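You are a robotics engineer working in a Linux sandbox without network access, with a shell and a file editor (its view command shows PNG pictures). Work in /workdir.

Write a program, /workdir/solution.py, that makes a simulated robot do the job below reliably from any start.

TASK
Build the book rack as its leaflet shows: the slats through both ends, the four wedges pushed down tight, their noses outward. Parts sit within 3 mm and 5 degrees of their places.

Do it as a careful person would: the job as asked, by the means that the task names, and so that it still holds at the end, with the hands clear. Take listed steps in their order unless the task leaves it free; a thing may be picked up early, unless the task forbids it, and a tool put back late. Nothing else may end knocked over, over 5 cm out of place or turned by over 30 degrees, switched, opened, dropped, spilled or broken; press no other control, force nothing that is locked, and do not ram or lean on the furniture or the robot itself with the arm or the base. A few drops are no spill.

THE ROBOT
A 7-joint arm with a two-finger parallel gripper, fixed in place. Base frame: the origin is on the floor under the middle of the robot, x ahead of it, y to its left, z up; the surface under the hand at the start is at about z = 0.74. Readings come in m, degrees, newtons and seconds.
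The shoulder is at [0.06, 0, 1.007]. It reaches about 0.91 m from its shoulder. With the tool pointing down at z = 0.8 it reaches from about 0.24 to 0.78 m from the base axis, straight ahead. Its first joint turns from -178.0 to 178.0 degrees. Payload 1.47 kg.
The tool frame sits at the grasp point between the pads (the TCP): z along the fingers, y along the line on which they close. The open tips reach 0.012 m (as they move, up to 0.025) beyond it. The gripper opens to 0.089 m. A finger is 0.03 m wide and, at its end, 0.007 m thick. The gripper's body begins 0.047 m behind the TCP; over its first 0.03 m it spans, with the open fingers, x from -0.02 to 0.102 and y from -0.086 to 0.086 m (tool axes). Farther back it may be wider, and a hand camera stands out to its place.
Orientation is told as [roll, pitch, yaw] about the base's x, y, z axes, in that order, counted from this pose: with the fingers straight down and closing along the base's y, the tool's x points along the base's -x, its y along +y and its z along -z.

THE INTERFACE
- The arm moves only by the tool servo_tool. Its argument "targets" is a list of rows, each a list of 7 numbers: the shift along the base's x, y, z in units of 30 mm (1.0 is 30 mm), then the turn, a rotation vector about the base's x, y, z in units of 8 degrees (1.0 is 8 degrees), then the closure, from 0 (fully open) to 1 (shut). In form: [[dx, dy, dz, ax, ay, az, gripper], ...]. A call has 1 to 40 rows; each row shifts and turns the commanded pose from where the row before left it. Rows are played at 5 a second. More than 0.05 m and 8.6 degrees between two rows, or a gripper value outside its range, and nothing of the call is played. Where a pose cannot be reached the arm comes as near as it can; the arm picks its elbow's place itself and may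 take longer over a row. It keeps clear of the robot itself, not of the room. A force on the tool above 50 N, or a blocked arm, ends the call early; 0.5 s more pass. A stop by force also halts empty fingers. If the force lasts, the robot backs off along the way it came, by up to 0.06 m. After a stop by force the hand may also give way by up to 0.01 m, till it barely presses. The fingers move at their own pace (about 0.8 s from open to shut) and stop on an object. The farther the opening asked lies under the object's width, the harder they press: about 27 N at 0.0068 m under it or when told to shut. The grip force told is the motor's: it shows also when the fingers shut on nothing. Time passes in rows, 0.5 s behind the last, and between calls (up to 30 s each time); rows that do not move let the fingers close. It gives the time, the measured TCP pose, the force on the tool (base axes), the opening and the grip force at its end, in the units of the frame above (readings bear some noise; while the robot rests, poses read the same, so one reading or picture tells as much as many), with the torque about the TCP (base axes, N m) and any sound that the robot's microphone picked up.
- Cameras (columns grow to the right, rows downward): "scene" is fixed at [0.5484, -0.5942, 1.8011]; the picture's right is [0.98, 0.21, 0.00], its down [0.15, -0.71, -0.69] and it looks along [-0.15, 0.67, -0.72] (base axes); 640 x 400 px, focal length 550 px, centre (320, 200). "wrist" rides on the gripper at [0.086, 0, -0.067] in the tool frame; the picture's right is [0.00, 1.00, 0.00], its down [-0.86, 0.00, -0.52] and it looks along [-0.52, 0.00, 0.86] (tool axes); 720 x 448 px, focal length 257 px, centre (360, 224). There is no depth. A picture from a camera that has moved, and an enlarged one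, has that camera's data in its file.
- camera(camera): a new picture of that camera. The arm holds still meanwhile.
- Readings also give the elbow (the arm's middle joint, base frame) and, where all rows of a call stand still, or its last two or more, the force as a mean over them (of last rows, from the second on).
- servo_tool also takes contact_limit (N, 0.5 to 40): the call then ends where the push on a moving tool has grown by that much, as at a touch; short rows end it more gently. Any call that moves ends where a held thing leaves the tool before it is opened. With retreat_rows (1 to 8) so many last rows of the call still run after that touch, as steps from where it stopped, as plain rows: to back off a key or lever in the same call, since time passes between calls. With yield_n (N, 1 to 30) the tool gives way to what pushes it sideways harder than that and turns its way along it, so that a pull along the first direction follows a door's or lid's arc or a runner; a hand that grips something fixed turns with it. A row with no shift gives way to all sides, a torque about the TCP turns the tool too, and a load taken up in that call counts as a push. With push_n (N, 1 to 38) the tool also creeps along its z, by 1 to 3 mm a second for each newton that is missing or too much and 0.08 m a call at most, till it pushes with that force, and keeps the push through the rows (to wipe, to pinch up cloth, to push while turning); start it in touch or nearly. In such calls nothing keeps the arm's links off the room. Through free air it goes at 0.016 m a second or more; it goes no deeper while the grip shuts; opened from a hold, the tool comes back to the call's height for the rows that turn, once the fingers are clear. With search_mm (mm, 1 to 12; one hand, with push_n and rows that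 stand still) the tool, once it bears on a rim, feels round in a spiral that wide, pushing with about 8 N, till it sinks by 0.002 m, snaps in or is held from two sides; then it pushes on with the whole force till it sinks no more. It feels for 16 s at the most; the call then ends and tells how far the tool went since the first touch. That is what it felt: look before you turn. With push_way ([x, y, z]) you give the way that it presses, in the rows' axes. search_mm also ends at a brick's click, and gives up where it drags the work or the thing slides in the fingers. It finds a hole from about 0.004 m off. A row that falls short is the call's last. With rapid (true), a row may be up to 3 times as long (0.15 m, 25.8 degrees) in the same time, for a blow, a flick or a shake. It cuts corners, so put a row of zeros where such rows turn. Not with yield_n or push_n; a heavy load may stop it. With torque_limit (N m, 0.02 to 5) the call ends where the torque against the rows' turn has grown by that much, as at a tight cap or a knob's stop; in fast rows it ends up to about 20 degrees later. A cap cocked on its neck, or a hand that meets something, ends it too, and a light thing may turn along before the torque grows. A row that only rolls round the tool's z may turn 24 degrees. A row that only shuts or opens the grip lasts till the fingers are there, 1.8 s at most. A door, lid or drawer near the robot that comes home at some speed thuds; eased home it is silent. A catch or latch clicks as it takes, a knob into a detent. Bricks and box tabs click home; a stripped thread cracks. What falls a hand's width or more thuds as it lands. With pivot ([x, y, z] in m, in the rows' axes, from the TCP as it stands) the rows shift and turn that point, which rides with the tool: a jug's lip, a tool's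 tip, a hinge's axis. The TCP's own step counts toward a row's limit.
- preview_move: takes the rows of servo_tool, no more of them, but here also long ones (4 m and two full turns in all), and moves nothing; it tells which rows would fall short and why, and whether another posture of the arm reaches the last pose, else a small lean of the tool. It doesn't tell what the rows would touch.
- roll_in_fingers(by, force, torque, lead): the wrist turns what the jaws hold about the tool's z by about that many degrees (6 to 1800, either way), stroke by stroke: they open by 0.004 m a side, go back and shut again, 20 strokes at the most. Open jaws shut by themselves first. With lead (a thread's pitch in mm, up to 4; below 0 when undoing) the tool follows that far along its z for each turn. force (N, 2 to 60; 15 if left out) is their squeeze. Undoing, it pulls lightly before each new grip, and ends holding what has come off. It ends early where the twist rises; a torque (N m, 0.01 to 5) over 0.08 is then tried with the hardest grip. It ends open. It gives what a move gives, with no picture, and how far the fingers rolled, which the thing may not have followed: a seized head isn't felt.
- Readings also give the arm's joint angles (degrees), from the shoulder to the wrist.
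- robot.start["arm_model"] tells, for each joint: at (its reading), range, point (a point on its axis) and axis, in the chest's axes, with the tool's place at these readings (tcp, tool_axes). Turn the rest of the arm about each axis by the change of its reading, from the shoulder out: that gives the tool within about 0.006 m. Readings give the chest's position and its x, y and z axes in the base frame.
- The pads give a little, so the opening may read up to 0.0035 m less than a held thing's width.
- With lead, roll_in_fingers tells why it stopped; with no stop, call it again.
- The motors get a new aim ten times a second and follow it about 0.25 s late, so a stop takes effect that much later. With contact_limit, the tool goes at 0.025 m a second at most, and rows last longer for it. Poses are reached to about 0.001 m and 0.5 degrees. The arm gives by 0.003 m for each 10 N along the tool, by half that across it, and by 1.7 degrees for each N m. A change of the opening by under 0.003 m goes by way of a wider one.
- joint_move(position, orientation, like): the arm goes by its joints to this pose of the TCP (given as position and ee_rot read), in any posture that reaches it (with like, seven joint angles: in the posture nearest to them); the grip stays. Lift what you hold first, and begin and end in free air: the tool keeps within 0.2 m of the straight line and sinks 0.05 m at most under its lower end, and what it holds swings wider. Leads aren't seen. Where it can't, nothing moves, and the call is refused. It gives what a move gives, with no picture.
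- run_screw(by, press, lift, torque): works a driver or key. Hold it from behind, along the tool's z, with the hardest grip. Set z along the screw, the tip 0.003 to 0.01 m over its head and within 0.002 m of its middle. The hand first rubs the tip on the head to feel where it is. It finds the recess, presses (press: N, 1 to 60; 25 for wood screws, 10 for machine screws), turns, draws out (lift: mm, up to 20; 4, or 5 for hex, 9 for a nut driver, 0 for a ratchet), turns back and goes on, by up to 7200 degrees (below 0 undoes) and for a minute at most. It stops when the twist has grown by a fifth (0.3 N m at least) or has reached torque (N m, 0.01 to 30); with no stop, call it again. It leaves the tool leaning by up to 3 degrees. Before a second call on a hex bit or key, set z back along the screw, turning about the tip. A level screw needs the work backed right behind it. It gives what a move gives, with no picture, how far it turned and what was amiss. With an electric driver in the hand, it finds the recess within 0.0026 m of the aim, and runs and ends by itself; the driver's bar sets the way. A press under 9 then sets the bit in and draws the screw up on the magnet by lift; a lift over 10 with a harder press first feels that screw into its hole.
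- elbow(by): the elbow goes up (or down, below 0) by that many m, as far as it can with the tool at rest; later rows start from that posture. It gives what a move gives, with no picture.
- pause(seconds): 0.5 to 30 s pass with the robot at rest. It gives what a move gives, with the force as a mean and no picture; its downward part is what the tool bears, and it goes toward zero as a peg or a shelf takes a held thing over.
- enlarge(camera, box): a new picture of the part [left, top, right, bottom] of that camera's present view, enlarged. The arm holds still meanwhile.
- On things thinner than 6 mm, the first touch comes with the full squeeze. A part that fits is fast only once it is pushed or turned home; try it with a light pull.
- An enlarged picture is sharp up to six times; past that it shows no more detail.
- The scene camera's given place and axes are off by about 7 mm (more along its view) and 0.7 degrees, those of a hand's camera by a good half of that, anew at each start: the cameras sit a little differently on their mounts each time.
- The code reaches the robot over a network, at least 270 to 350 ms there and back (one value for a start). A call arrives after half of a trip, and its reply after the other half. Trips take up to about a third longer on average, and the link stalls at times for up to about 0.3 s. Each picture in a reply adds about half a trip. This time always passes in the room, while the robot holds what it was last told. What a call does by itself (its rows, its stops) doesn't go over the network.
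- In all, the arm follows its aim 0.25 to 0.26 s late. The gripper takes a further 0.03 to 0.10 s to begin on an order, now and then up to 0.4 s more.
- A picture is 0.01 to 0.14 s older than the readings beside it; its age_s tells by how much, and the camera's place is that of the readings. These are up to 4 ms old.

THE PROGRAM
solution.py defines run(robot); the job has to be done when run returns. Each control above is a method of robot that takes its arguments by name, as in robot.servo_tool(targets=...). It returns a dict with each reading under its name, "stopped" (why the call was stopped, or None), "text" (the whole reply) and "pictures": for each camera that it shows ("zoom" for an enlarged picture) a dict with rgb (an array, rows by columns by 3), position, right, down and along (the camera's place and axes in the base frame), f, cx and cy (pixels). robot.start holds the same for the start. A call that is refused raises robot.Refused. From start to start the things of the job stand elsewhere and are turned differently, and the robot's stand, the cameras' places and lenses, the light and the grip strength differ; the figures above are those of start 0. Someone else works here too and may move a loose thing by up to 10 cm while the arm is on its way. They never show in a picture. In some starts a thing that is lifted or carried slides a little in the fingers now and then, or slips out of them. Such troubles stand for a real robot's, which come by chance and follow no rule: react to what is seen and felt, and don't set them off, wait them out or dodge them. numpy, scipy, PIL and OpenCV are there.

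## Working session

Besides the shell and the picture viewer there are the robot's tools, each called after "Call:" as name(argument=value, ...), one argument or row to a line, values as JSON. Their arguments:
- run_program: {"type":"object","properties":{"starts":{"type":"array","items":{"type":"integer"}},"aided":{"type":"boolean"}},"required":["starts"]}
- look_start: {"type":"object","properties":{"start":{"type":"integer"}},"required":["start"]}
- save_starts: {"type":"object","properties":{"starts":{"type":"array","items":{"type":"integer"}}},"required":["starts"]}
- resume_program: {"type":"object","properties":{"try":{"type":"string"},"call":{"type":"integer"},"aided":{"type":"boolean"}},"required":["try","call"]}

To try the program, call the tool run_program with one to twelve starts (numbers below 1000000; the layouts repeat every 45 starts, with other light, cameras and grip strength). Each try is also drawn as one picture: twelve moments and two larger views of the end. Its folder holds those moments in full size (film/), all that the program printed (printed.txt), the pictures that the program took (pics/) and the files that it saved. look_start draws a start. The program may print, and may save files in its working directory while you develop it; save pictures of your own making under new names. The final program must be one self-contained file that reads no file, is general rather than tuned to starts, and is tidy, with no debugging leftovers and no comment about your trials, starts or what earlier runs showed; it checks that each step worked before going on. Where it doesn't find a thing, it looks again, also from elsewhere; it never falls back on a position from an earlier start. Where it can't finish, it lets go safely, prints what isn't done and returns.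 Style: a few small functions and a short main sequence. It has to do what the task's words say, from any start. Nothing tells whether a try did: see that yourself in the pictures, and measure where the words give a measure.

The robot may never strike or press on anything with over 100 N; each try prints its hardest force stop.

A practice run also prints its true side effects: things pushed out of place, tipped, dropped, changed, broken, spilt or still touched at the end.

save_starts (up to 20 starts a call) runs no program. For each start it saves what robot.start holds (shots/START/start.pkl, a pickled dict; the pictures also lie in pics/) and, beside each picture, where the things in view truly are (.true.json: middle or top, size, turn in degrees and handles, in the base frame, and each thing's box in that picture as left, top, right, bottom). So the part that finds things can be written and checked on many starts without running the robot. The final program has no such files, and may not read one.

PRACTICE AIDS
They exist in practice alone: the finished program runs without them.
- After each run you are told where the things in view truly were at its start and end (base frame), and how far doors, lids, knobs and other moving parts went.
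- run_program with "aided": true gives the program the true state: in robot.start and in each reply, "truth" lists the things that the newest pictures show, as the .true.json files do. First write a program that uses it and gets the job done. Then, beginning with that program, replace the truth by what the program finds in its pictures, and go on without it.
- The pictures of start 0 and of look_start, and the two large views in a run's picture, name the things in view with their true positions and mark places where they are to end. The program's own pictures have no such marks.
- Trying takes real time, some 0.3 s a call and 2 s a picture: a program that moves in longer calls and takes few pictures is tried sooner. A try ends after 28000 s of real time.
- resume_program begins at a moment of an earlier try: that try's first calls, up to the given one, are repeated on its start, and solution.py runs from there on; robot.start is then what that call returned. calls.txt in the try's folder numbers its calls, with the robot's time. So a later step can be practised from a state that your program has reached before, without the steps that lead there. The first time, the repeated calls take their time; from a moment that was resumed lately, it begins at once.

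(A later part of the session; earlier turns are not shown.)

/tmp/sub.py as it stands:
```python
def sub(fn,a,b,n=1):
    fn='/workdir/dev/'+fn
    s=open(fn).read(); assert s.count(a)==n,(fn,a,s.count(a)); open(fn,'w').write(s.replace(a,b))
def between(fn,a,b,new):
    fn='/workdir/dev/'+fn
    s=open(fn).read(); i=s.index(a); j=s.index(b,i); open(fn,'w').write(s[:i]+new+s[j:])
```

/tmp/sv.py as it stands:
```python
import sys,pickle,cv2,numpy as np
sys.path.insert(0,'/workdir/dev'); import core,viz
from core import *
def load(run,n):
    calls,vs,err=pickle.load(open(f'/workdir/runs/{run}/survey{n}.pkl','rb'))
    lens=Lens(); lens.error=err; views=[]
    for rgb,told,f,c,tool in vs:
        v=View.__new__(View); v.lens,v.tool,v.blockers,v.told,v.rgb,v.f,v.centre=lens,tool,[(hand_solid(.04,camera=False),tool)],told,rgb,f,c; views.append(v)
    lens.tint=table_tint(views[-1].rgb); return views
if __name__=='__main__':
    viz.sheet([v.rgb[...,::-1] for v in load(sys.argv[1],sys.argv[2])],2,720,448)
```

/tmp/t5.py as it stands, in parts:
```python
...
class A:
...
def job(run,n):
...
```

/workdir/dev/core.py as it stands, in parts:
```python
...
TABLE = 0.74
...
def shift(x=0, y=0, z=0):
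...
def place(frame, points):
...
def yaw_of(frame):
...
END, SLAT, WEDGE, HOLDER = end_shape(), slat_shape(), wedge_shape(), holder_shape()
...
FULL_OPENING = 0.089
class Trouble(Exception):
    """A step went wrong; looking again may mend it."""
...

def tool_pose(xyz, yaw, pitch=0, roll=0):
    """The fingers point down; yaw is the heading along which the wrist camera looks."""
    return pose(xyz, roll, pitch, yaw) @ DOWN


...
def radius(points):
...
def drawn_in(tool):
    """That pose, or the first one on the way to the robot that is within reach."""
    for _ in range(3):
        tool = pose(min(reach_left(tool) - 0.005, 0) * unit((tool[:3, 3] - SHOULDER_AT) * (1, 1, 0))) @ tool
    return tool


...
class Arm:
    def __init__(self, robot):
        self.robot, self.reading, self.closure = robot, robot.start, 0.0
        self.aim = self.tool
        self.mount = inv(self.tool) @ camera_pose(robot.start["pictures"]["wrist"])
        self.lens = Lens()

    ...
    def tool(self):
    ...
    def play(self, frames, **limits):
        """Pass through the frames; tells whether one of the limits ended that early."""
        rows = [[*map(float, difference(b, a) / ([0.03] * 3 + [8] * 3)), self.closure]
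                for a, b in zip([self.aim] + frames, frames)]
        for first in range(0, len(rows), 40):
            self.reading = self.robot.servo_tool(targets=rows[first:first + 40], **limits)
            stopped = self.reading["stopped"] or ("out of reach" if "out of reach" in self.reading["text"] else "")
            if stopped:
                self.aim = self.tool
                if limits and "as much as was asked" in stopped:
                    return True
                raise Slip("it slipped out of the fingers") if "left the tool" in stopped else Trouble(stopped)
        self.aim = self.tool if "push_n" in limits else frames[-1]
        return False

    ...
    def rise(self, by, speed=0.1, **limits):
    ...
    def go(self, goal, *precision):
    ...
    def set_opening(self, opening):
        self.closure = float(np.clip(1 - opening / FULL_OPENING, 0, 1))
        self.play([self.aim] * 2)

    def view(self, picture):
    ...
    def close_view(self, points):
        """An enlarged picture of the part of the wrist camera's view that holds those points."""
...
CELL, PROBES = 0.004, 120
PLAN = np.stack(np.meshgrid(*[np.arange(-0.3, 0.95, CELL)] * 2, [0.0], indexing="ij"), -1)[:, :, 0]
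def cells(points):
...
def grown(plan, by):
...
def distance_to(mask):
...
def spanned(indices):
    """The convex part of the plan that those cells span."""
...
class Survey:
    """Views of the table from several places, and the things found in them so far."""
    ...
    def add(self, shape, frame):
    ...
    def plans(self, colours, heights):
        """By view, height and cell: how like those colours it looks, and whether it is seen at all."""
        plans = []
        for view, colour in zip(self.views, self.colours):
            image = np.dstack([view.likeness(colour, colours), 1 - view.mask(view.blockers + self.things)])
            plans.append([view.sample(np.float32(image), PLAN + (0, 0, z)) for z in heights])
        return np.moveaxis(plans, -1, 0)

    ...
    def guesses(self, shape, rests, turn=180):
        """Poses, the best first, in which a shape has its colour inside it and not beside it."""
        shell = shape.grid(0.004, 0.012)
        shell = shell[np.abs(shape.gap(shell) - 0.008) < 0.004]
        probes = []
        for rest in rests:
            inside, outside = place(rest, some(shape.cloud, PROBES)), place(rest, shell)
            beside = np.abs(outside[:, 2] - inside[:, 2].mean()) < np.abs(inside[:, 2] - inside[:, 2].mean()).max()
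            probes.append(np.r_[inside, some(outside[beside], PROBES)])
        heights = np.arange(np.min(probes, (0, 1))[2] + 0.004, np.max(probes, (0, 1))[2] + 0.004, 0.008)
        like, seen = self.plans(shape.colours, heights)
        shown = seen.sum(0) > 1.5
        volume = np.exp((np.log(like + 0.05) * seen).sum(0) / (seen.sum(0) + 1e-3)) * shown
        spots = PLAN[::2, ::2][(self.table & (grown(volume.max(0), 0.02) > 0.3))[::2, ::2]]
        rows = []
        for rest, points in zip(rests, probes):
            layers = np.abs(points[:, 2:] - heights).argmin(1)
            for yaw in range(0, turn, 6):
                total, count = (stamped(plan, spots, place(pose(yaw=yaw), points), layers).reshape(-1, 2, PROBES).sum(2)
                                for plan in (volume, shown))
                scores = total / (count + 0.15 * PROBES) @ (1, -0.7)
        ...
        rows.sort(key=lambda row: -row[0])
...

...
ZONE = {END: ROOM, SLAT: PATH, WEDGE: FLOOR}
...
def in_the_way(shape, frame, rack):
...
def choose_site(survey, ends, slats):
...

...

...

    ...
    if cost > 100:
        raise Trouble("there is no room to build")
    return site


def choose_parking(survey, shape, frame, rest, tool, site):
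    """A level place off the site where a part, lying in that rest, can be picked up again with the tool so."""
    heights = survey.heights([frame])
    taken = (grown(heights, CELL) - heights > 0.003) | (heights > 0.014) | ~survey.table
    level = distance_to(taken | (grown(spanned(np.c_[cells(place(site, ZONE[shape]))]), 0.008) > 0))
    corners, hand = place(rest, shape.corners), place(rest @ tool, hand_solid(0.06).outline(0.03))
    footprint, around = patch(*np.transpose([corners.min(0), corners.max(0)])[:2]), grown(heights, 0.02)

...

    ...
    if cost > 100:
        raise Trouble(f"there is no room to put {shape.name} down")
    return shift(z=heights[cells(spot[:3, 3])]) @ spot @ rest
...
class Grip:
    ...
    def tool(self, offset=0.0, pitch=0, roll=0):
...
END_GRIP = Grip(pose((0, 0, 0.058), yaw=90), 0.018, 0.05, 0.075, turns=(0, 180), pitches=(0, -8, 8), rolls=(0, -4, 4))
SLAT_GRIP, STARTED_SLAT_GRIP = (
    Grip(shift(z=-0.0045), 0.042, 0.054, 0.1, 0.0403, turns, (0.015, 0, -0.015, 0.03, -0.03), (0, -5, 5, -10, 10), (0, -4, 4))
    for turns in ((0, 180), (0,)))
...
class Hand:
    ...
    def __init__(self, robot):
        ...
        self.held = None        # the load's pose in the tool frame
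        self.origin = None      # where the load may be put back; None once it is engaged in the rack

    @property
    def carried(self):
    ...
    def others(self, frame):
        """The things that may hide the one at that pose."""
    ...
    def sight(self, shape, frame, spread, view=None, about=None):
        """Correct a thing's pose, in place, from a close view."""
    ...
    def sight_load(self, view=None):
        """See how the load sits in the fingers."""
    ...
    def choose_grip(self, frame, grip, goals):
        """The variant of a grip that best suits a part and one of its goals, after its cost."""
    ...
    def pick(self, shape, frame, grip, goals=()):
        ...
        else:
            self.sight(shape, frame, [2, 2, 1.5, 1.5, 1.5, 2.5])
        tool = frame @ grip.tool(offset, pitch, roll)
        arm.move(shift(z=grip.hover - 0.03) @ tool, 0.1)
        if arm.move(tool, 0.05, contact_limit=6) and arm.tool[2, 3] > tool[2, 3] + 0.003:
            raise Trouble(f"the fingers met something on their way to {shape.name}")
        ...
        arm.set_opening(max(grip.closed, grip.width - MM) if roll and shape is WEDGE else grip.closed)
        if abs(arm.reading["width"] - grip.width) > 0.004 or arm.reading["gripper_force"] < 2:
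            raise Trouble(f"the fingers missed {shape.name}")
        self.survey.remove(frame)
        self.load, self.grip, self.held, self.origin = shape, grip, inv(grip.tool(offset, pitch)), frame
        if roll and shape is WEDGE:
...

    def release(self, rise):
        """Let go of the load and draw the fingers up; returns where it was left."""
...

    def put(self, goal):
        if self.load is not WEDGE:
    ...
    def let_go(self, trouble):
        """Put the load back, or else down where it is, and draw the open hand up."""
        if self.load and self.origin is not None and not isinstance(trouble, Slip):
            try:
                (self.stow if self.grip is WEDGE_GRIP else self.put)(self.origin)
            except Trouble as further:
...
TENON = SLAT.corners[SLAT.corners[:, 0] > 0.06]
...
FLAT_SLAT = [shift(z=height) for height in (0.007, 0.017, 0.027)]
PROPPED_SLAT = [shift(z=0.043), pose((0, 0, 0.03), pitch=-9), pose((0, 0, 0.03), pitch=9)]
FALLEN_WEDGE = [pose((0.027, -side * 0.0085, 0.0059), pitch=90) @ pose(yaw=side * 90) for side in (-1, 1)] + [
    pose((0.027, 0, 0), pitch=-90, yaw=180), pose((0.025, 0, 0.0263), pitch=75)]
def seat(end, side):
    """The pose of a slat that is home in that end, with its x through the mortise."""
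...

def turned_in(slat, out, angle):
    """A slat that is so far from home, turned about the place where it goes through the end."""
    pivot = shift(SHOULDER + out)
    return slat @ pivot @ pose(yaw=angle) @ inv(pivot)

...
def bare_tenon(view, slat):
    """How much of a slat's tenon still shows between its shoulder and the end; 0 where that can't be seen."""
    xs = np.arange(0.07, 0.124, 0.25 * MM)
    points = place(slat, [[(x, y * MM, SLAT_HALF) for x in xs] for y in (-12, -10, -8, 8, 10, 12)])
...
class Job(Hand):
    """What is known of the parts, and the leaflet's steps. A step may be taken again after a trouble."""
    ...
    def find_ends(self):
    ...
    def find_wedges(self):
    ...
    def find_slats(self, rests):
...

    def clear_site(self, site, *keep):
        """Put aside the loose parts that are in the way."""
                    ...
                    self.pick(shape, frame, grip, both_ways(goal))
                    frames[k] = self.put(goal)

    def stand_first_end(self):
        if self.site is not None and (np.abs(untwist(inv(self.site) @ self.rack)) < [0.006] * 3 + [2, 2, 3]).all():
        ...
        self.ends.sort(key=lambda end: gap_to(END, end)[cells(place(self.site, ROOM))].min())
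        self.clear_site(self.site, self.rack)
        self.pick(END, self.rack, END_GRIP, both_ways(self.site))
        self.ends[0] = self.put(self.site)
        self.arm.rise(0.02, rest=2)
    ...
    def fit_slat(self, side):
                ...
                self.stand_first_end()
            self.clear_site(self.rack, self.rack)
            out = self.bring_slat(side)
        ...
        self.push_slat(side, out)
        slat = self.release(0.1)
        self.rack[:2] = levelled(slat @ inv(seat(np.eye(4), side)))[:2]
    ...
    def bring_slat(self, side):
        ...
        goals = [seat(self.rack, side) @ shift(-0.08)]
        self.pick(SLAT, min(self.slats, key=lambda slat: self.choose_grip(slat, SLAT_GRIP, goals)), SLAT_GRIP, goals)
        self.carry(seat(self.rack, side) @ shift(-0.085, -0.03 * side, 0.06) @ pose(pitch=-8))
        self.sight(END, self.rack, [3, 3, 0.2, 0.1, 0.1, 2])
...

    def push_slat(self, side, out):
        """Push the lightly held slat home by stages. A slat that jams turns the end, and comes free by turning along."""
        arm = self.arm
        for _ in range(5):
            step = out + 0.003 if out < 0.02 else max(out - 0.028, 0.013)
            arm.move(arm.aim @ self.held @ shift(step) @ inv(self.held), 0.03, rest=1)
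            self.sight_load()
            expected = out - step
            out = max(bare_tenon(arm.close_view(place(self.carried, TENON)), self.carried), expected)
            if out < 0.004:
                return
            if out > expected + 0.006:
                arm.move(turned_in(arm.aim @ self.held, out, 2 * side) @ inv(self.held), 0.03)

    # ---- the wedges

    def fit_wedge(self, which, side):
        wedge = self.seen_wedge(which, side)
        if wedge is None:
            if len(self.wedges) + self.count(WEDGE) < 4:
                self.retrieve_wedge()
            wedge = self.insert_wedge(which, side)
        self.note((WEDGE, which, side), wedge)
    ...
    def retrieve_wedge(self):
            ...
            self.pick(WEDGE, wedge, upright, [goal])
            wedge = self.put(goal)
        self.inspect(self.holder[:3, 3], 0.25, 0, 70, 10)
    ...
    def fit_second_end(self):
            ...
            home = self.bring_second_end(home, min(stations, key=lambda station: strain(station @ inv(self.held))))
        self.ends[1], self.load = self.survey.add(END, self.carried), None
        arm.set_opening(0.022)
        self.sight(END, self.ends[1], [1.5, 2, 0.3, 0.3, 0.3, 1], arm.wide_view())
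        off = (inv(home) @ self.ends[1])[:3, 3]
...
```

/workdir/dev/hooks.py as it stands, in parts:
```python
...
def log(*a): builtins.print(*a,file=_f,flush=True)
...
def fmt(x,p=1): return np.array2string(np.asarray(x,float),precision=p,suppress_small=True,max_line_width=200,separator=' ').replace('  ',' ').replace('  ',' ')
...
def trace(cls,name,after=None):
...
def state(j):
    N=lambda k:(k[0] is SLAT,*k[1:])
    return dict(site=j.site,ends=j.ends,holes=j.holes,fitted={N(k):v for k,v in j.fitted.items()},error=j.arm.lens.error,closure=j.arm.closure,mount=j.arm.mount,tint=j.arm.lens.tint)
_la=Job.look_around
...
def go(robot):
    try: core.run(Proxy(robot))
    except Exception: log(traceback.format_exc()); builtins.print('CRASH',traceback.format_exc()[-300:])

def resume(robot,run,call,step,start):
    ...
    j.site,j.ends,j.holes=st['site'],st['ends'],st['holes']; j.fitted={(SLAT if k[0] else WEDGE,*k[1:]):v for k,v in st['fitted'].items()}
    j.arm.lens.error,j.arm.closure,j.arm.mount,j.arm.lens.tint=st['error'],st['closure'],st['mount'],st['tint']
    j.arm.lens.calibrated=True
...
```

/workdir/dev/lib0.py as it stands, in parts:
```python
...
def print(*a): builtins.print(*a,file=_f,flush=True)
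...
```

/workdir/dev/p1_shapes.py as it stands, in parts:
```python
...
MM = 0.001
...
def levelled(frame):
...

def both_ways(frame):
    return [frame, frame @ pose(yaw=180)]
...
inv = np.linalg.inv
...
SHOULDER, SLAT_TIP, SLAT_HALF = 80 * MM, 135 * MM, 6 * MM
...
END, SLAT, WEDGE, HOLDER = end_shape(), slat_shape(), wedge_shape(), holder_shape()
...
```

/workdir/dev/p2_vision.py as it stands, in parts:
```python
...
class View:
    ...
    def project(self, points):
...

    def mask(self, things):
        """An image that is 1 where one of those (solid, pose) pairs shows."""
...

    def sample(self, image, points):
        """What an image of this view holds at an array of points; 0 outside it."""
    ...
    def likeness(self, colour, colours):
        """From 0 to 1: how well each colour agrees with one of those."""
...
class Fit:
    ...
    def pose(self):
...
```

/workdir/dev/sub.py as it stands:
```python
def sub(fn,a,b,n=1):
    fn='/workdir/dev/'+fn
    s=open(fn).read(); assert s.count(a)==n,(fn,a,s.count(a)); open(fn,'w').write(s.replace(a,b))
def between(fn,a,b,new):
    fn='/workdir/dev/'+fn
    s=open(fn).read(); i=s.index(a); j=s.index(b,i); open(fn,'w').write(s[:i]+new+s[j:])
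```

```bash
cd /workdir/dev; cp core.py /tmp/core_036.py
python3 - <<'E'
from sub import *
between('p2_vision.py','    def mask(self, things):','    def sample(','''    def mask(self, things, level):
        """An image that is 1 where a piece of those (solid, pose) pairs shows that rises above the level."""
        image = np.zeros(self.rgb.shape[:2], np.uint8)
        for corners in (place(frame, hull.points) for solid, frame in things for hull in solid.hulls):
            if corners[:, 2].max() > level:
                cv2.fillConvexPoly(image, cv2.convexHull(np.int32(self.project(corners).round())), 1)
        return np.float32(cv2.dilate(image, np.ones((5, 5))))

''')
sub('p4_survey.py','''            image = np.dstack([view.likeness(colour, colours), 1 - view.mask(view.blockers + self.things)])
            plans.append([view.sample(np.float32(image), PLAN + (0, 0, z)) for z in heights])
''','''            like = np.float32(view.likeness(colour, colours))
            plans.append([view.sample(np.dstack([like, 1 - view.mask(view.blockers + self.things, z)]), PLAN + (0, 0, z))
                          for z in heights])
''')
sub('p4_survey.py','''        spots = PLAN[::2, ::2][(self.table & (grown(volume.max(0), 0.02) > 0.3))[::2, ::2]]
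''','''        likely = self.table & (radius(PLAN) < 0.8) & (grown(volume.max(0), 0.02) > 0.3)
        spots = PLAN[::2, ::2][likely[::2, ::2]]
''')
E
python3 build.py; cat > /tmp/t6.py <<'E'
import sys; sys.path.insert(0,'/tmp')
from t5 import *
def job2(run,n,st):
    s=pickle.load(open(f'/workdir/runs/{run}/state{st}.pkl','rb'))
    j=Job.__new__(Job); j.arm=A(); j.load=None; j.site,j.ends,j.holes=s['site'],s['ends'],s['holes']; j.fitted={(SLAT if k[0] else WEDGE,*k[1:]):v for k,v in s['fitted'].items()}
    j.survey=Survey(load(run,n)); j.find_ends(); j.find_wedges(); j.find_slats(FLAT_SLAT+PROPPED_SLAT); return j
if __name__=='__main__':
  for run,n,st in (('036_start9',205,192),('036_start9',248,235),('036_start14',380,367)):
    j=job2(run,n,st); t=time.time()
    rests = [shift(z=TABLE + ground) @ rest for ground in (0, 0.009,0.039,0.051) for rest in FALLEN_WEDGE]
    for g in j.survey.guesses(WEDGE,rests,360): print(run,place(g,WEDGE.middle).round(3),yaw_of(g@pose(pitch=-90)).round(),g[2,:3].round(1))
    print(time.time()-t)
E
python3 /tmp/t6.py
```

```text
036_start9 [0.565 0.251 0.76 ] -42.0 [-1.   0.   0.3]
036_start9 [0.564 0.252 0.758] 126.0 [1. 0. 0.]
036_start9 [0.548 0.276 0.749] -54.0 [1. 0. 0.]
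036_start9 [0.58  0.236 0.749] 126.0 [1. 0. 0.]
036_start9 [0.564 0.268 0.749] 168.0 [1. 0. 0.]
036_start9 [0.58  0.252 0.749] -84.0 [1. 0. 0.]
6.2902703285217285
036_start9 [0.565 0.251 0.76 ] -42.0 [-1.   0.   0.3]
036_start9 [0.58  0.236 0.749] 126.0 [1. 0. 0.]
036_start9 [0.548 0.276 0.749] -54.0 [1. 0. 0.]
036_start9 [0.564 0.252 0.749] 126.0 [1. 0. 0.]
036_start9 [0.564 0.268 0.749] 168.0 [1. 0. 0.]
036_start9 [0.58  0.252 0.749] -84.0 [1. 0. 0.]
5.6621716022491455
036_start14 [0.548 0.276 0.746] -54.0 [-0.  1.  0.]
036_start14 [0.547 0.277 0.751] 138.0 [-1.   0.   0.3]
036_start14 [0.563 0.261 0.751] 144.0 [-1.   0.   0.3]
036_start14 [0.564 0.268 0.746] -174.0 [-0. -1.  0.]
036_start14 [0.556 0.252 0.746] 66.0 [-0.  1.  0.]
036_start14 [0.54  0.276 0.755] -12.0 [-0. -1.  0.]
6.063471794128418
```

```bash
cd /workdir/dev; cat > /tmp/t7.py <<'E'
import sys,glob; sys.path.insert(0,'/tmp')
from t5 import *
def pf(f): return np.r_[f[:3,3]*1e3,Rotation.from_matrix(f[:3,:3]).as_euler('xyz',degrees=True)].round(1)
for st in (15,0,9,17,19,14,5):
    j=job('036_start%d'%st,36); j.find_slats(FLAT_SLAT)
    for s in j.slats:
        print(st,pf(s),end=' ')
        f=s.copy()
        for sp in (4,4):
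            fit=Fit(SLAT,f,j.survey.views,[2,2,2,sp,1,1],blockers=j.others(s)); f=fit.pose; print(pf(f)[2:5],round(fit.score,2),end=' ')
        print()
E
python3 /tmp/t7.py
```

```text
15 [235.5 539.6 753.8   1.7  -2.2  79. ] [753.8   4.7  -2.4] 0.6 [753.8   5.   -2.4] 0.59 
15 [ 7.860e+01  6.012e+02  7.653e+02  2.000e-01 -1.000e-01  4.510e+01] [ 7.654e+02  2.000e-01 -1.000e-01] 0.63 [ 7.654e+02  2.000e-01 -2.000e-01] 0.63 
0 [ 2.045e+02  5.089e+02  7.678e+02 -3.000e-01  2.000e-01  5.490e+01] [ 7.678e+02 -4.000e-01  2.000e-01] 0.73 [ 7.677e+02 -4.000e-01  2.000e-01] 0.73 
0 [ 1.360e+02  5.572e+02  7.679e+02 -9.000e-01  1.000e-01  5.490e+01] [ 7.679e+02 -1.200e+00  1.000e-01] 0.72 [ 7.679e+02 -1.200e+00  1.000e-01] 0.72 
9 [ 9.320e+01  6.822e+02  7.676e+02 -8.000e-01  1.000e-01  4.650e+01] [767.6  -0.9   0. ] 0.74 [767.6  -0.9   0. ] 0.74 
9 [ 1.539e+02  6.244e+02  7.675e+02 -4.000e-01 -0.000e+00  4.640e+01] [ 7.675e+02 -5.000e-01 -0.000e+00] 0.73 [ 7.675e+02 -5.000e-01 -0.000e+00] 0.73 
17 [ 6.620e+01  5.928e+02  7.652e+02 -1.000e+00  1.000e-01  7.150e+01] [765.2  -1.2   0. ] 0.7 [765.2  -1.2   0. ] 0.71 
17 [ 1.458e+02  5.657e+02  7.660e+02 -5.000e-01  2.000e-01  7.150e+01] [ 7.659e+02 -8.000e-01  2.000e-01] 0.71 [ 7.659e+02 -8.000e-01  2.000e-01] 0.71 
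19 [2.797e+02 3.218e+02 7.470e+02 7.000e-01 0.000e+00 1.415e+02] [747.1   2.4   0. ] 0.71 [747.1   3.    0. ] 0.71 
19 [ 1.502e+02  6.001e+02  7.674e+02 -7.000e-01  2.000e-01  4.530e+01] [ 7.674e+02 -8.000e-01  1.000e-01] 0.73 [ 7.674e+02 -8.000e-01  1.000e-01] 0.73 
14 [ 1.555e+02  5.548e+02  7.677e+02 -1.000e+00  2.000e-01  4.270e+01] [ 7.677e+02 -1.200e+00  2.000e-01] 0.74 [ 7.677e+02 -1.200e+00  2.000e-01] 0.74 
14 [ 2.181e+02  4.874e+02  7.472e+02  1.000e-01 -0.000e+00  4.920e+01] [ 7.472e+02  1.000e-01 -0.000e+00] 0.75 [ 7.472e+02  1.000e-01 -0.000e+00] 0.75 
5 [ 2.381e+02  5.399e+02  7.661e+02 -7.000e-01 -0.000e+00  4.560e+01] [766.1  -0.8  -0. ] 0.69 [766.1  -0.9  -0. ] 0.7 
5 [ 1.786e+02  5.988e+02  7.660e+02 -1.000e+00  2.000e-01  4.570e+01] [ 7.66e+02 -1.20e+00  2.00e-01] 0.72 [ 7.66e+02 -1.30e+00  2.00e-01] 0.72 
```

```bash
cd /workdir/dev; python3 - <<'E'
from sub import *
sub('p1_shapes.py','''def both_ways(frame):''','''def lies_flat(frame):
    """Whether a slat is level, as far as the pictures can tell; they show its pitch better than its roll."""
    return (np.abs(np.degrees(frame[2, :2])) < (0.8, 3)).all()


def both_ways(frame):''')
sub('p5_plan.py','''def choose_parking(survey, shape, frame, rest, tool, site):
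    """A level place off the site where a part, lying in that rest, can be picked up again with the tool so."""
    heights = survey.heights([frame])
    taken = (grown(heights, CELL) - heights > 0.003) | (heights > 0.014) | ~survey.table
    level = distance_to(taken | (grown(spanned(np.c_[cells(place(site, ZONE[shape]))]), 0.008) > 0))
''','''def choose_parking(survey, shape, frame, rest, tool, site=None):
    """A level place off the site where a part, lying in that rest, can be picked up again with the tool so."""
    heights = survey.heights([frame])
    taken = (grown(heights, CELL) - heights > 0.003) | (heights > 0.014) | ~survey.table
    if site is not None:
        taken |= grown(spanned(np.c_[cells(place(site, ZONE[shape]))]), 0.008) > 0
    level = distance_to(taken)
''')
sub('p6_hand.py','''            self.sight(shape, frame, [2, 2, 1.5, 1.5, 1.5, 2.5])
''','''            self.sight(shape, frame, [2, 2, 1.5, 1.5, 1.5, 2.5])
        if shape is SLAT and lies_flat(frame):
            frame[:] = levelled(frame)
''')
sub('p6_hand.py','''        if abs(arm.reading["width"] - grip.width) > 0.004''','''        for _ in range(3):
            if shape is SLAT and not 2.5 < arm.reading["gripper_force"] < 5.5:
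                arm.set_opening(arm.opening + (arm.reading["gripper_force"] - 4) / 4000)
        if abs(arm.reading["width"] - grip.width) > 0.004''')
sub('p3_arm.py','''        self.robot, self.reading, self.closure = robot, robot.start, 0.0
''','''        self.robot, self.reading, self.opening = robot, robot.start, FULL_OPENING
''')
sub('p3_arm.py','''([0.03] * 3 + [8] * 3)), self.closure]''','''([0.03] * 3 + [8] * 3)), 1 - self.opening / FULL_OPENING]''')
sub('p3_arm.py','''        self.closure = float(np.clip(1 - opening / FULL_OPENING, 0, 1))
''','''        self.opening = float(np.clip(opening, 0, FULL_OPENING))
''')
sub('hooks.py','closure=j.arm.closure','closure=1-j.arm.opening/FULL_OPENING')
sub('hooks.py',"j.arm.lens.error,j.arm.closure,j.arm.mount,j.arm.lens.tint=st['error'],st['closure'],","j.arm.lens.error,j.arm.opening,j.arm.mount,j.arm.lens.tint=st['error'],(1-st['closure'])*FULL_OPENING,")
sub('p7_job.py','xs = np.arange(0.07, 0.124, 0.25 * MM)','xs = np.arange(0.07, 0.133, 0.25 * MM)')
between('p7_job.py','    def clear_site(','    def stand_first_end','''    def park(self, shape, frame, site=None):
        """Put an end or a slat down on a level place off the site, and correct its pose in place."""
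        grip = END_GRIP if shape is END else SLAT_GRIP
        goal = choose_parking(self.survey, shape, frame, shift(z=-shape.corners[:, 2].min()), grip.tool(), site)
        self.pick(shape, frame, grip, both_ways(goal))
        self.put(goal)

    def clear_site(self, site):
        """Put aside the loose parts that are in the way."""
        for shape, frame in [(END, self.ends[1])] + [(SLAT, slat) for slat in self.slats]:
            if in_the_way(shape, frame, site):
                self.park(shape, frame, site)

''')
sub('p7_job.py','self.clear_site(self.site, self.rack)','self.clear_site(self.site)')
sub('p7_job.py','self.clear_site(self.rack, self.rack)','self.clear_site(self.rack)')
sub('p7_job.py','self.ends[0] = self.put(self.site)','self.put(self.site)')
between('p7_job.py','''        self.origin = None
        start = turned_in''','        slat = self.release(0.1)','''        start = turned_in(seat(self.rack, side) @ shift(-out), out, 0.7 * side, 0.5)
        self.arm.go(shift(z=-0.3 * MM) @ start @ inv(self.held), (2, 0.4, 0.4), place(self.held, (SLAT_TIP - 0.01, 0, 0)))
        self.push_slat(side, out)
''')
sub('p7_job.py','''def turned_in(slat, out, angle):''','''def turned_in(slat, out, yaw, pitch=0):''')
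sub('p7_job.py','pivot @ pose(yaw=angle) @ inv(pivot)','pivot @ pose(yaw=yaw, pitch=pitch) @ inv(pivot)')
sub('p7_job.py','''        self.pick(SLAT, min(self.slats, key=lambda slat: self.choose_grip(slat, SLAT_GRIP, goals)), SLAT_GRIP, goals)
''','''        slat = min(self.slats, key=lambda slat: self.choose_grip(slat, SLAT_GRIP, goals))
        if not lies_flat(slat):
            with contextlib.suppress(NoRoom):
                self.park(SLAT, slat)
        self.pick(SLAT, slat, SLAT_GRIP, goals)
''')
between('p7_job.py','    def push_slat(','    # ---- the wedges','''    def push_slat(self, side, out):
        """Push the lightly held slat home by stages, sinking a little so that it bears on the end and does not lift it.

        A slat that jams turns the end, and comes free by turning along.
        """
        arm, origin, self.origin = self.arm, self.origin, None
        for _ in range(6):
            step = out + 0.003 if out < 0.02 else max(out - 0.028, 0.013)
            arm.move(arm.aim @ self.held @ shift(step, 0, -0.025 * step) @ inv(self.held), 0.03, rest=1)
            self.sight_load()
            expected = out - step
            out = max(bare_tenon(arm.close_view(place(self.carried, TENON)), self.carried), expected)
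            if out < 0.004:
                return
            if out > 0.04:
                arm.move(arm.aim @ self.held @ shift(-0.03) @ inv(self.held), 0.03)
                self.origin = origin
                raise Trouble("the slat does not go into its mortise")
            if out > expected + 0.006:
                arm.move(turned_in(arm.aim @ self.held, out, 2 * side) @ inv(self.held), 0.03)

''')
sub('p3_arm.py','''def tool_pose(''','''class NoRoom(Trouble):
    """There is no place for a part."""


def tool_pose(''')
sub('p5_plan.py','raise Trouble(f"there is no room to put','raise NoRoom(f"there is no room to put')
sub('p5_plan.py','raise Trouble("there is no room to build','raise NoRoom("there is no room to build')
# the pose of a part is one array for its whole life
sub('p6_hand.py','''        self.origin = None      # where the load may be put back; None once it is engaged in the rack
''','''        self.frame = None       # where the load was picked up; corrected in place when it is put down
        self.engaged = False    # whether the load is in the rack, so that it can't be put back
''')
sub('p6_hand.py','''self.load, self.grip, self.held, self.origin = shape, grip, inv(grip.tool(offset, pitch)), frame''',
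 '''self.load, self.grip, self.held, self.frame = shape, grip, inv(grip.tool(offset, pitch)), frame
        self.engaged = False''')
between('p6_hand.py','    def release(','    def put(','''    def leave(self, opening):
        """Open the fingers so far; returns where the load was left."""
        self.frame[:] = self.carried
        self.survey.add(self.load, self.frame)
        self.load = None
        self.arm.set_opening(opening)
        return self.frame

    def release(self, rise):
        frame = self.leave(self.grip.width + 0.012)
        self.arm.rise(rise)
        return frame

''')
sub('p6_hand.py','if self.load and self.origin is not None and not','if self.load and not self.engaged and not')
sub('p6_hand.py','self.put)(self.origin)','self.put)(self.frame.copy())')
sub('p7_job.py','arm, origin, self.origin = self.arm, self.origin, None','arm, self.engaged = self.arm, True')
sub('p7_job.py','self.origin = origin','self.engaged = False')
sub('p7_job.py','self.origin = None','self.engaged = True',2)
sub('p7_job.py','''        self.ends[1], self.load = self.survey.add(END, self.carried), None
        arm.set_opening(0.022)
''','''        self.leave(0.022)
''')
sub('p7_job.py','''            wedge = self.put(goal)''','''            self.put(goal)''')
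E
grep -n "origin\|closure" p*.py; python3 build.py; cat stub.py; cat >> hooks.py <<'E'

_ps=Job.push_slat
def ps(j,side,out):
    arm=j.arm; mv=arm.move
    def ft():
        R=j.carried[:3,:3]; r=arm.reading
        return np.r_[np.array(r['wrist_force'])@R, np.array(r['ft_torque'])@R*100]
    base=ft()
    log('   base',fmt(base),'w',arm.reading['width'],arm.reading['gripper_force'],'slat',pf(inv(seat(j.rack,side))@j.carried))
    def move(*a,**k):
        r=mv(*a,**k); log('   ft',fmt(ft()-base),'w',arm.reading['width'],arm.reading['gripper_force'],'slat',pf(inv(seat(j.rack,side))@j.carried)); return r
    arm.move=move
    try: return _ps(j,side,out)
    finally: del arm.move
Job.push_slat=ps
_so=Arm.set_opening
def so(a,o):
    _so(a,o)
    if .039<o<.043 and o!=.04: log('   opening %.1f -> %.1f F %.1f'%(o*1e3,a.reading['width']*1e3,a.reading['gripper_force']))
Arm.set_opening=so
trace(Job,'park')
class Stop(Exception): pass
def until(name):
    def stop(*a): raise Stop()
    setattr(Job,name,stop)
E
python3 - <<'E'
from sub import *
sub('hooks.py',"    except Exception: log(traceback","    except Stop: pass\n    except Exception: log(traceback")
E
cat > /workdir/solution.py <<'E'
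import sys; sys.path.insert(0,'/workdir/dev')
import hooks
def run(robot):
    hooks.until('fit_wedge'); hooks.go(robot)
E
cd /tmp && python3 -c "
import sys; sys.path.insert(0,'/workdir/dev'); import hooks" && python3 -m pyflakes /workdir/dev/core.py
```

```text
import sys
sys.path.insert(0,'/workdir/dev')
import hooks
def run(robot): hooks.go(robot)
python3.13: No module named pyflakes
```

Call:
run_program(
  starts=[0,2,5,7,8,9,14,15,16,17,18,19],
)

```text
start 0: the program ran to its end; ended at 301 s after 168 calls; force stops 0; side effects: none; picture: runs/037_start0/film.png
truly, at the start (base frame, m): rack end middle [0.343, 0.425, 0.802], turned 143.0 degrees; rack end middle [0.633, 0.235, 0.807], turned 41.0 degrees; slat middle [0.137, 0.558, 0.767], turned 55.0 degrees; slat middle [0.205, 0.51, 0.767], turned 55.0 degrees; wedge middle [0.565, 0.005, 0.782], turned -51.0 degrees; wedge middle [0.608, 0.04, 0.782], turned -51.0 degrees; wedge middle [0.651, 0.075, 0.782], turned -51.0 degrees; wedge middle [0.694, 0.109, 0.782], turned -51.0 degrees; slat board middle [0.171, 0.534, 0.75], turned -35.0 degrees
truly, at the end (base frame, m): rack end middle [0.393, 0.217, 0.802], turned 98.0 degrees; rack end middle [0.633, 0.235, 0.807], turned 41.0 degrees; slat middle [0.349, 0.301, 0.783], turned 97.0 degrees; slat middle [0.413, 0.31, 0.783], turned 98.0 degrees; wedge middle [0.565, 0.005, 0.782], turned -51.0 degrees; wedge middle [0.608, 0.04, 0.782], turned -51.0 degrees; wedge middle [0.651, 0.075, 0.782], turned -51.0 degrees; wedge middle [0.694, 0.109, 0.782], turned -51.0 degrees; slat board middle [0.171, 0.534, 0.75], turned -35.0 degrees

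start 2: the program ran to its end; ended at 361 s after 183 calls; force stops 0; side effects: none; picture: runs/037_start2/film.png
truly, at the start (base frame, m): rack end middle [0.329, 0.512, 0.802], turned -45.0 degrees; rack end middle [0.434, 0.382, 0.802], turned 39.0 degrees; slat middle [0.055, 0.638, 0.767], turned 45.0 degrees; slat middle [0.15, 0.487, 0.746], turned 49.0 degrees; wedge middle [0.521, 0.027, 0.782], turned -40.0 degrees; wedge middle [0.557, 0.069, 0.782], turned -40.0 degrees; wedge middle [0.592, 0.111, 0.782], turned -40.0 degrees; wedge middle [0.628, 0.153, 0.782], turned -40.0 degrees; wedge board middle [0.535, 0.147, 0.759], turned -40.0 degrees
truly, at the end (base frame, m): rack end middle [0.329, 0.512, 0.802], turned -45.0 degrees; rack end middle [0.3, 0.288, 0.802], turned 26.0 degrees; slat middle [0.366, 0.355, 0.783], turned 25.0 degrees; slat middle [0.394, 0.299, 0.783], turned 27.0 degrees; wedge middle [0.521, 0.027, 0.782], turned -40.0 degrees; wedge middle [0.557, 0.069, 0.782], turned -40.0 degrees; wedge middle [0.592, 0.111, 0.782], turned -40.0 degrees; wedge middle [0.628, 0.153, 0.782], turned -40.0 degrees
the first slat: the fingers missed a slat

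start 5: the program ran to its end; ended at 396 s after 216 calls; force stops 0; side effects: none; picture: runs/037_start5/film.png
truly, at the start (base frame, m): rack end middle [0.332, 0.45, 0.802], turned -64.0 degrees; rack end middle [0.426, 0.254, 0.802], turned -95.0 degrees; slat middle [0.179, 0.6, 0.767], turned 45.0 degrees; slat middle [0.239, 0.541, 0.767], turned 45.0 degrees; wedge middle [0.64, 0.057, 0.782], turned -50.0 degrees; wedge middle [0.682, 0.092, 0.782], turned -50.0 degrees; wedge middle [0.724, 0.127, 0.782], turned -50.0 degrees; wedge middle [0.766, 0.163, 0.782], turned -50.0 degrees; wedge board middle [0.673, 0.173, 0.759], turned -50.0 degrees
truly, at the end (base frame, m): rack end middle [0.355, 0.519, 0.802], turned -26.0 degrees; rack end middle [0.426, 0.254, 0.802], turned -95.0 degrees; slat middle [0.451, 0.511, 0.783], turned -25.0 degrees; slat middle [0.421, 0.451, 0.783], turned -26.0 degrees; wedge middle [0.64, 0.057, 0.782], turned -50.0 degrees; wedge middle [0.682, 0.092, 0.782], turned -50.0 degrees; wedge middle [0.724, 0.127, 0.782], turned -50.0 degrees; wedge middle [0.766, 0.163, 0.782], turned -50.0 degrees; slat board middle [0.202, 0.575, 0.75], turned -42.0 degrees
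the first slat: the slat is not home

start 7: the program ran to its end; ended at 368 s after 197 calls; force stops 0; side effects: none; picture: runs/037_start7/film.png
truly, at the start (base frame, m): rack end middle [0.511, 0.421, 0.802], turned 62.0 degrees; rack end middle [0.502, 0.133, 0.807], turned -114.0 degrees; slat middle [0.205, 0.593, 0.767], turned 44.0 degrees; slat middle [0.283, 0.449, 0.746], turned -136.0 degrees; wedge middle [0.638, -0.028, 0.782], turned -43.0 degrees; wedge middle [0.676, 0.012, 0.782], turned -43.0 degrees; wedge middle [0.713, 0.053, 0.782], turned -43.0 degrees; wedge middle [0.751, 0.093, 0.782], turned -43.0 degrees
truly, at the end (base frame, m): rack end middle [0.427, 0.482, 0.802], turned -50.0 degrees; rack end middle [0.448, 0.156, 0.802], turned -135.0 degrees; slat middle [0.46, 0.393, 0.783], turned -49.0 degrees; slat middle [0.283, 0.449, 0.746], turned -136.0 degrees; wedge middle [0.638, -0.028, 0.782], turned -43.0 degrees; wedge middle [0.676, 0.012, 0.782], turned -43.0 degrees; wedge middle [0.713, 0.053, 0.782], turned -43.0 degrees; wedge middle [0.751, 0.093, 0.782], turned -43.0 degrees
the second slat: the hand cannot get at a slat
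the second slat: the hand cannot get at a slat
the second slat: the hand cannot get at a slat
the second slat: the hand cannot get at a slat
the second slat: the hand cannot get at a slat
Not done: the second slat, the first wedge, the second wedge, the second end, the third wedge, the fourth wedge, tightening the wedges

start 8: the program ran to its end; ended at 416 s after 231 calls; force stops 0; side effects: none; picture: runs/037_start8/film.png
truly, at the start (base frame, m): rack end middle [0.386, 0.427, 0.802], turned -52.0 degrees; rack end middle [0.518, 0.191, 0.811], turned 119.0 degrees; slat middle [0.228, 0.619, 0.767], turned 41.0 degrees; slat middle [0.283, 0.556, 0.767], turned 41.0 degrees; wedge middle [0.602, 0.111, 0.782], turned -44.0 degrees; wedge middle [0.64, 0.15, 0.782], turned -44.0 degrees; wedge middle [0.679, 0.189, 0.782], turned -44.0 degrees; wedge middle [0.717, 0.229, 0.782], turned -44.0 degrees; slat board middle [0.256, 0.588, 0.75], turned -49.0 degrees
truly, at the end (base frame, m): rack end middle [0.278, 0.364, 0.802], turned 13.0 degrees; rack end middle [0.518, 0.191, 0.811], turned 119.0 degrees; slat middle [0.372, 0.354, 0.783], turned 14.0 degrees; slat middle [0.359, 0.417, 0.783], turned 13.0 degrees; wedge middle [0.602, 0.111, 0.782], turned -44.0 degrees; wedge middle [0.64, 0.15, 0.782], turned -44.0 degrees; wedge middle [0.679, 0.189, 0.782], turned -44.0 degrees; wedge middle [0.717, 0.229, 0.782], turned -44.0 degrees; slat board middle [0.256, 0.588, 0.75], turned -49.0 degrees
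the first slat: the slat is not home
the first slat: the slat is not home

start 9: the program ran to its end; ended at 300 s after 154 calls; force stops 0; side effects: none; picture: runs/037_start9/film.png
truly, at the start (base frame, m): rack end middle [0.195, 0.466, 0.802], turned 49.0 degrees; rack end middle [0.416, 0.379, 0.802], turned -148.0 degrees; slat middle [0.093, 0.682, 0.767], turned 46.0 degrees; slat middle [0.154, 0.624, 0.767], turned 46.0 degrees; wedge middle [0.542, 0.109, 0.782], turned -46.0 degrees; wedge middle [0.581, 0.147, 0.782], turned -46.0 degrees; wedge middle [0.621, 0.185, 0.782], turned -46.0 degrees; wedge middle [0.66, 0.223, 0.782], turned -46.0 degrees; wedge board middle [0.567, 0.227, 0.759], turned -46.0 degrees; book rack leaflet middle [0.493, 0.723, 0.873], turned -48.0 degrees
truly, at the end (base frame, m): rack end middle [0.195, 0.466, 0.802], turned 49.0 degrees; rack end middle [0.496, 0.402, 0.802], turned 132.0 degrees; slat middle [0.461, 0.491, 0.783], turned 132.0 degrees; slat middle [0.413, 0.448, 0.783], turned 131.0 degrees; wedge middle [0.542, 0.109, 0.782], turned -46.0 degrees; wedge middle [0.581, 0.147, 0.782], turned -46.0 degrees; wedge middle [0.621, 0.185, 0.782], turned -46.0 degrees; wedge middle [0.66, 0.223, 0.782], turned -46.0 degrees; wedge board middle [0.567, 0.227, 0.759], turned -46.0 degrees

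start 14: the program ran to its end; ended at 346 s after 177 calls; force stops 0; side effects: none; picture: runs/037_start14/film.png
truly, at the start (base frame, m): rack end middle [0.299, 0.319, 0.802], turned -46.0 degrees; rack end middle [0.41, 0.223, 0.802], turned 53.0 degrees; slat middle [0.219, 0.488, 0.746], turned -131.0 degrees; slat middle [0.156, 0.555, 0.767], turned 43.0 degrees; wedge middle [0.568, 0.033, 0.782], turned -49.0 degrees; wedge middle [0.61, 0.069, 0.782], turned -49.0 degrees; wedge middle [0.651, 0.105, 0.782], turned -49.0 degrees; wedge middle [0.693, 0.141, 0.782], turned -49.0 degrees; slat board middle [0.128, 0.586, 0.75], turned -47.0 degrees
truly, at the end (base frame, m): rack end middle [0.375, 0.514, 0.802], turned -48.0 degrees; rack end middle [0.338, 0.165, 0.802], turned 49.0 degrees; slat middle [0.458, 0.469, 0.783], turned 131.0 degrees; slat middle [0.411, 0.426, 0.783], turned 132.0 degrees; wedge middle [0.568, 0.033, 0.782], turned -49.0 degrees; wedge middle [0.61, 0.069, 0.782], turned -49.0 degrees; wedge middle [0.651, 0.105, 0.782], turned -49.0 degrees; wedge middle [0.693, 0.141, 0.782], turned -49.0 degrees
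the first end: an end is not where it was

start 15: the program ran to its end; ended at 536 s after 305 calls; force stops 0; side effects: none; picture: runs/037_start15/film.png
truly, at the start (base frame, m): rack end middle [0.415, 0.313, 0.802], turned -22.0 degrees; rack end middle [0.49, 0.104, 0.811], turned 173.0 degrees; slat middle [0.08, 0.602, 0.767], turned 45.0 degrees; slat middle [0.235, 0.54, 0.753], turned -101.0 degrees; wedge middle [0.568, 0.037, 0.782], turned -37.0 degrees; wedge middle [0.601, 0.081, 0.782], turned -37.0 degrees; wedge middle [0.634, 0.125, 0.782], turned -37.0 degrees; wedge middle [0.668, 0.168, 0.782], turned -37.0 degrees; wedge board middle [0.575, 0.158, 0.759], turned -37.0 degrees
truly, at the end (base frame, m): rack end middle [0.304, 0.141, 0.802], turned -96.0 degrees; rack end middle [0.49, 0.104, 0.811], turned 173.0 degrees; slat middle [0.345, 0.227, 0.783], turned 84.0 degrees; slat middle [0.281, 0.233, 0.783], turned -97.0 degrees; wedge middle [0.568, 0.037, 0.782], turned -37.0 degrees; wedge middle [0.601, 0.081, 0.782], turned -37.0 degrees; wedge middle [0.634, 0.125, 0.782], turned -37.0 degrees; wedge middle [0.668, 0.168, 0.782], turned -37.0 degrees
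the first slat: an end is not where it was
the first slat: the fingers missed a slat
the second slat: an end is not where it was

start 16: the program ran to its end; ended at 302 s after 161 calls; force stops 0; side effects: none; picture: runs/037_start16/film.png
truly, at the start (base frame, m): rack end middle [0.349, 0.523, 0.802], turned 61.0 degrees; rack end middle [0.528, 0.426, 0.802], turned 96.0 degrees; slat middle [0.113, 0.63, 0.767], turned 44.0 degrees; slat middle [0.254, 0.315, 0.746], turned 108.0 degrees; wedge middle [0.579, 0.034, 0.782], turned -49.0 degrees; wedge middle [0.62, 0.07, 0.782], turned -49.0 degrees; wedge middle [0.662, 0.106, 0.782], turned -49.0 degrees; wedge middle [0.703, 0.142, 0.782], turned -49.0 degrees
truly, at the end (base frame, m): rack end middle [0.349, 0.523, 0.802], turned 61.0 degrees; rack end middle [0.412, 0.233, 0.802], turned 61.0 degrees; slat middle [0.427, 0.327, 0.783], turned 60.0 degrees; slat middle [0.483, 0.296, 0.783], turned 62.0 degrees; wedge middle [0.579, 0.034, 0.782], turned -49.0 degrees; wedge middle [0.62, 0.07, 0.782], turned -49.0 degrees; wedge middle [0.662, 0.106, 0.782], turned -49.0 degrees; wedge middle [0.703, 0.142, 0.782], turned -49.0 degrees

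start 17: the program ran to its end; ended at 284 s after 155 calls; force stops 0; side effects: none; picture: runs/037_start17/film.png
truly, at the start (base frame, m): rack end middle [0.377, 0.424, 0.802], turned 123.0 degrees; rack end middle [0.404, 0.219, 0.811], turned -133.0 degrees; slat middle [0.066, 0.594, 0.767], turned 71.0 degrees; slat middle [0.146, 0.567, 0.767], turned 71.0 degrees; wedge middle [0.443, 0.095, 0.782], turned -51.0 degrees; wedge middle [0.486, 0.13, 0.782], turned -51.0 degrees; wedge middle [0.528, 0.164, 0.782], turned -51.0 degrees; wedge middle [0.571, 0.199, 0.782], turned -51.0 degrees; slat board middle [0.106, 0.58, 0.75], turned -19.0 degrees
truly, at the end (base frame, m): rack end middle [0.263, 0.427, 0.802], turned -173.0 degrees; rack end middle [0.404, 0.219, 0.811], turned -133.0 degrees; slat middle [0.356, 0.405, 0.783], turned 7.0 degrees; slat middle [0.348, 0.469, 0.783], turned 6.0 degrees; wedge middle [0.443, 0.095, 0.782], turned -51.0 degrees; wedge middle [0.486, 0.13, 0.782], turned -51.0 degrees; wedge middle [0.528, 0.164, 0.782], turned -51.0 degrees; wedge middle [0.571, 0.199, 0.782], turned -51.0 degrees; wedge board middle [0.478, 0.211, 0.759], turned -51.0 degrees

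start 18: the program ran to its end; ended at 295 s after 152 calls; force stops 0; side effects: none; picture: runs/037_start18/film.png
truly, at the start (base frame, m): rack end middle [0.488, 0.451, 0.802], turned 165.0 degrees; rack end middle [0.594, 0.309, 0.811], turned -5.0 degrees; slat middle [0.204, 0.467, 0.746], turned 34.0 degrees; slat middle [0.118, 0.595, 0.767], turned 48.0 degrees; wedge middle [0.549, 0.097, 0.782], turned -42.0 degrees; wedge middle [0.586, 0.138, 0.782], turned -42.0 degrees; wedge middle [0.622, 0.179, 0.782], turned -42.0 degrees; wedge middle [0.659, 0.22, 0.782], turned -42.0 degrees; wedge board middle [0.565, 0.216, 0.759], turned -42.0 degrees; slat board middle [0.087, 0.623, 0.75], turned -42.0 degrees; book rack leaflet middle [0.581, 0.654, 0.873], turned -46.0 degrees
truly, at the end (base frame, m): rack end middle [0.345, 0.267, 0.802], turned -105.0 degrees; rack end middle [0.594, 0.309, 0.811], turned -5.0 degrees; slat middle [0.399, 0.344, 0.783], turned 76.0 degrees; slat middle [0.336, 0.361, 0.783], turned 75.0 degrees; wedge middle [0.549, 0.097, 0.782], turned -42.0 degrees; wedge middle [0.586, 0.138, 0.782], turned -42.0 degrees; wedge middle [0.622, 0.179, 0.782], turned -42.0 degrees; wedge middle [0.659, 0.22, 0.782], turned -42.0 degrees; wedge board middle [0.565, 0.216, 0.759], turned -42.0 degrees

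start 19: the program ran to its end; ended at 297 s after 164 calls; force stops 0; side effects: none; picture: runs/037_start19/film.png
truly, at the start (base frame, m): rack end middle [0.355, 0.41, 0.802], turned -125.0 degrees; rack end middle [0.452, 0.145, 0.807], turned 158.0 degrees; slat middle [0.15, 0.6, 0.767], turned 45.0 degrees; slat middle [0.28, 0.322, 0.746], turned -38.0 degrees; wedge middle [0.61, 0.036, 0.782], turned -41.0 degrees; wedge middle [0.646, 0.077, 0.782], turned -41.0 degrees; wedge middle [0.682, 0.118, 0.782], turned -41.0 degrees; wedge middle [0.719, 0.16, 0.782], turned -41.0 degrees; slat board middle [0.18, 0.571, 0.75], turned -45.0 degrees; duster middle [-0.009, 0.696, 0.758], its own corners [[-0.01, 0.784, 0.741], [0.102, 0.729, 0.753], [-0.055, 0.564, 0.741], [-0.114, 0.742, 0.741]], 34% lying open
truly, at the end (base frame, m): rack end middle [0.349, 0.497, 0.802], turned -38.0 degrees; rack end middle [0.452, 0.145, 0.807], turned 158.0 degrees; slat middle [0.438, 0.467, 0.783], turned -39.0 degrees; slat middle [0.399, 0.417, 0.783], turned -37.0 degrees; wedge middle [0.61, 0.036, 0.782], turned -41.0 degrees; wedge middle [0.646, 0.077, 0.782], turned -41.0 degrees; wedge middle [0.682, 0.118, 0.782], turned -41.0 degrees; wedge middle [0.719, 0.16, 0.782], turned -41.0 degrees
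```

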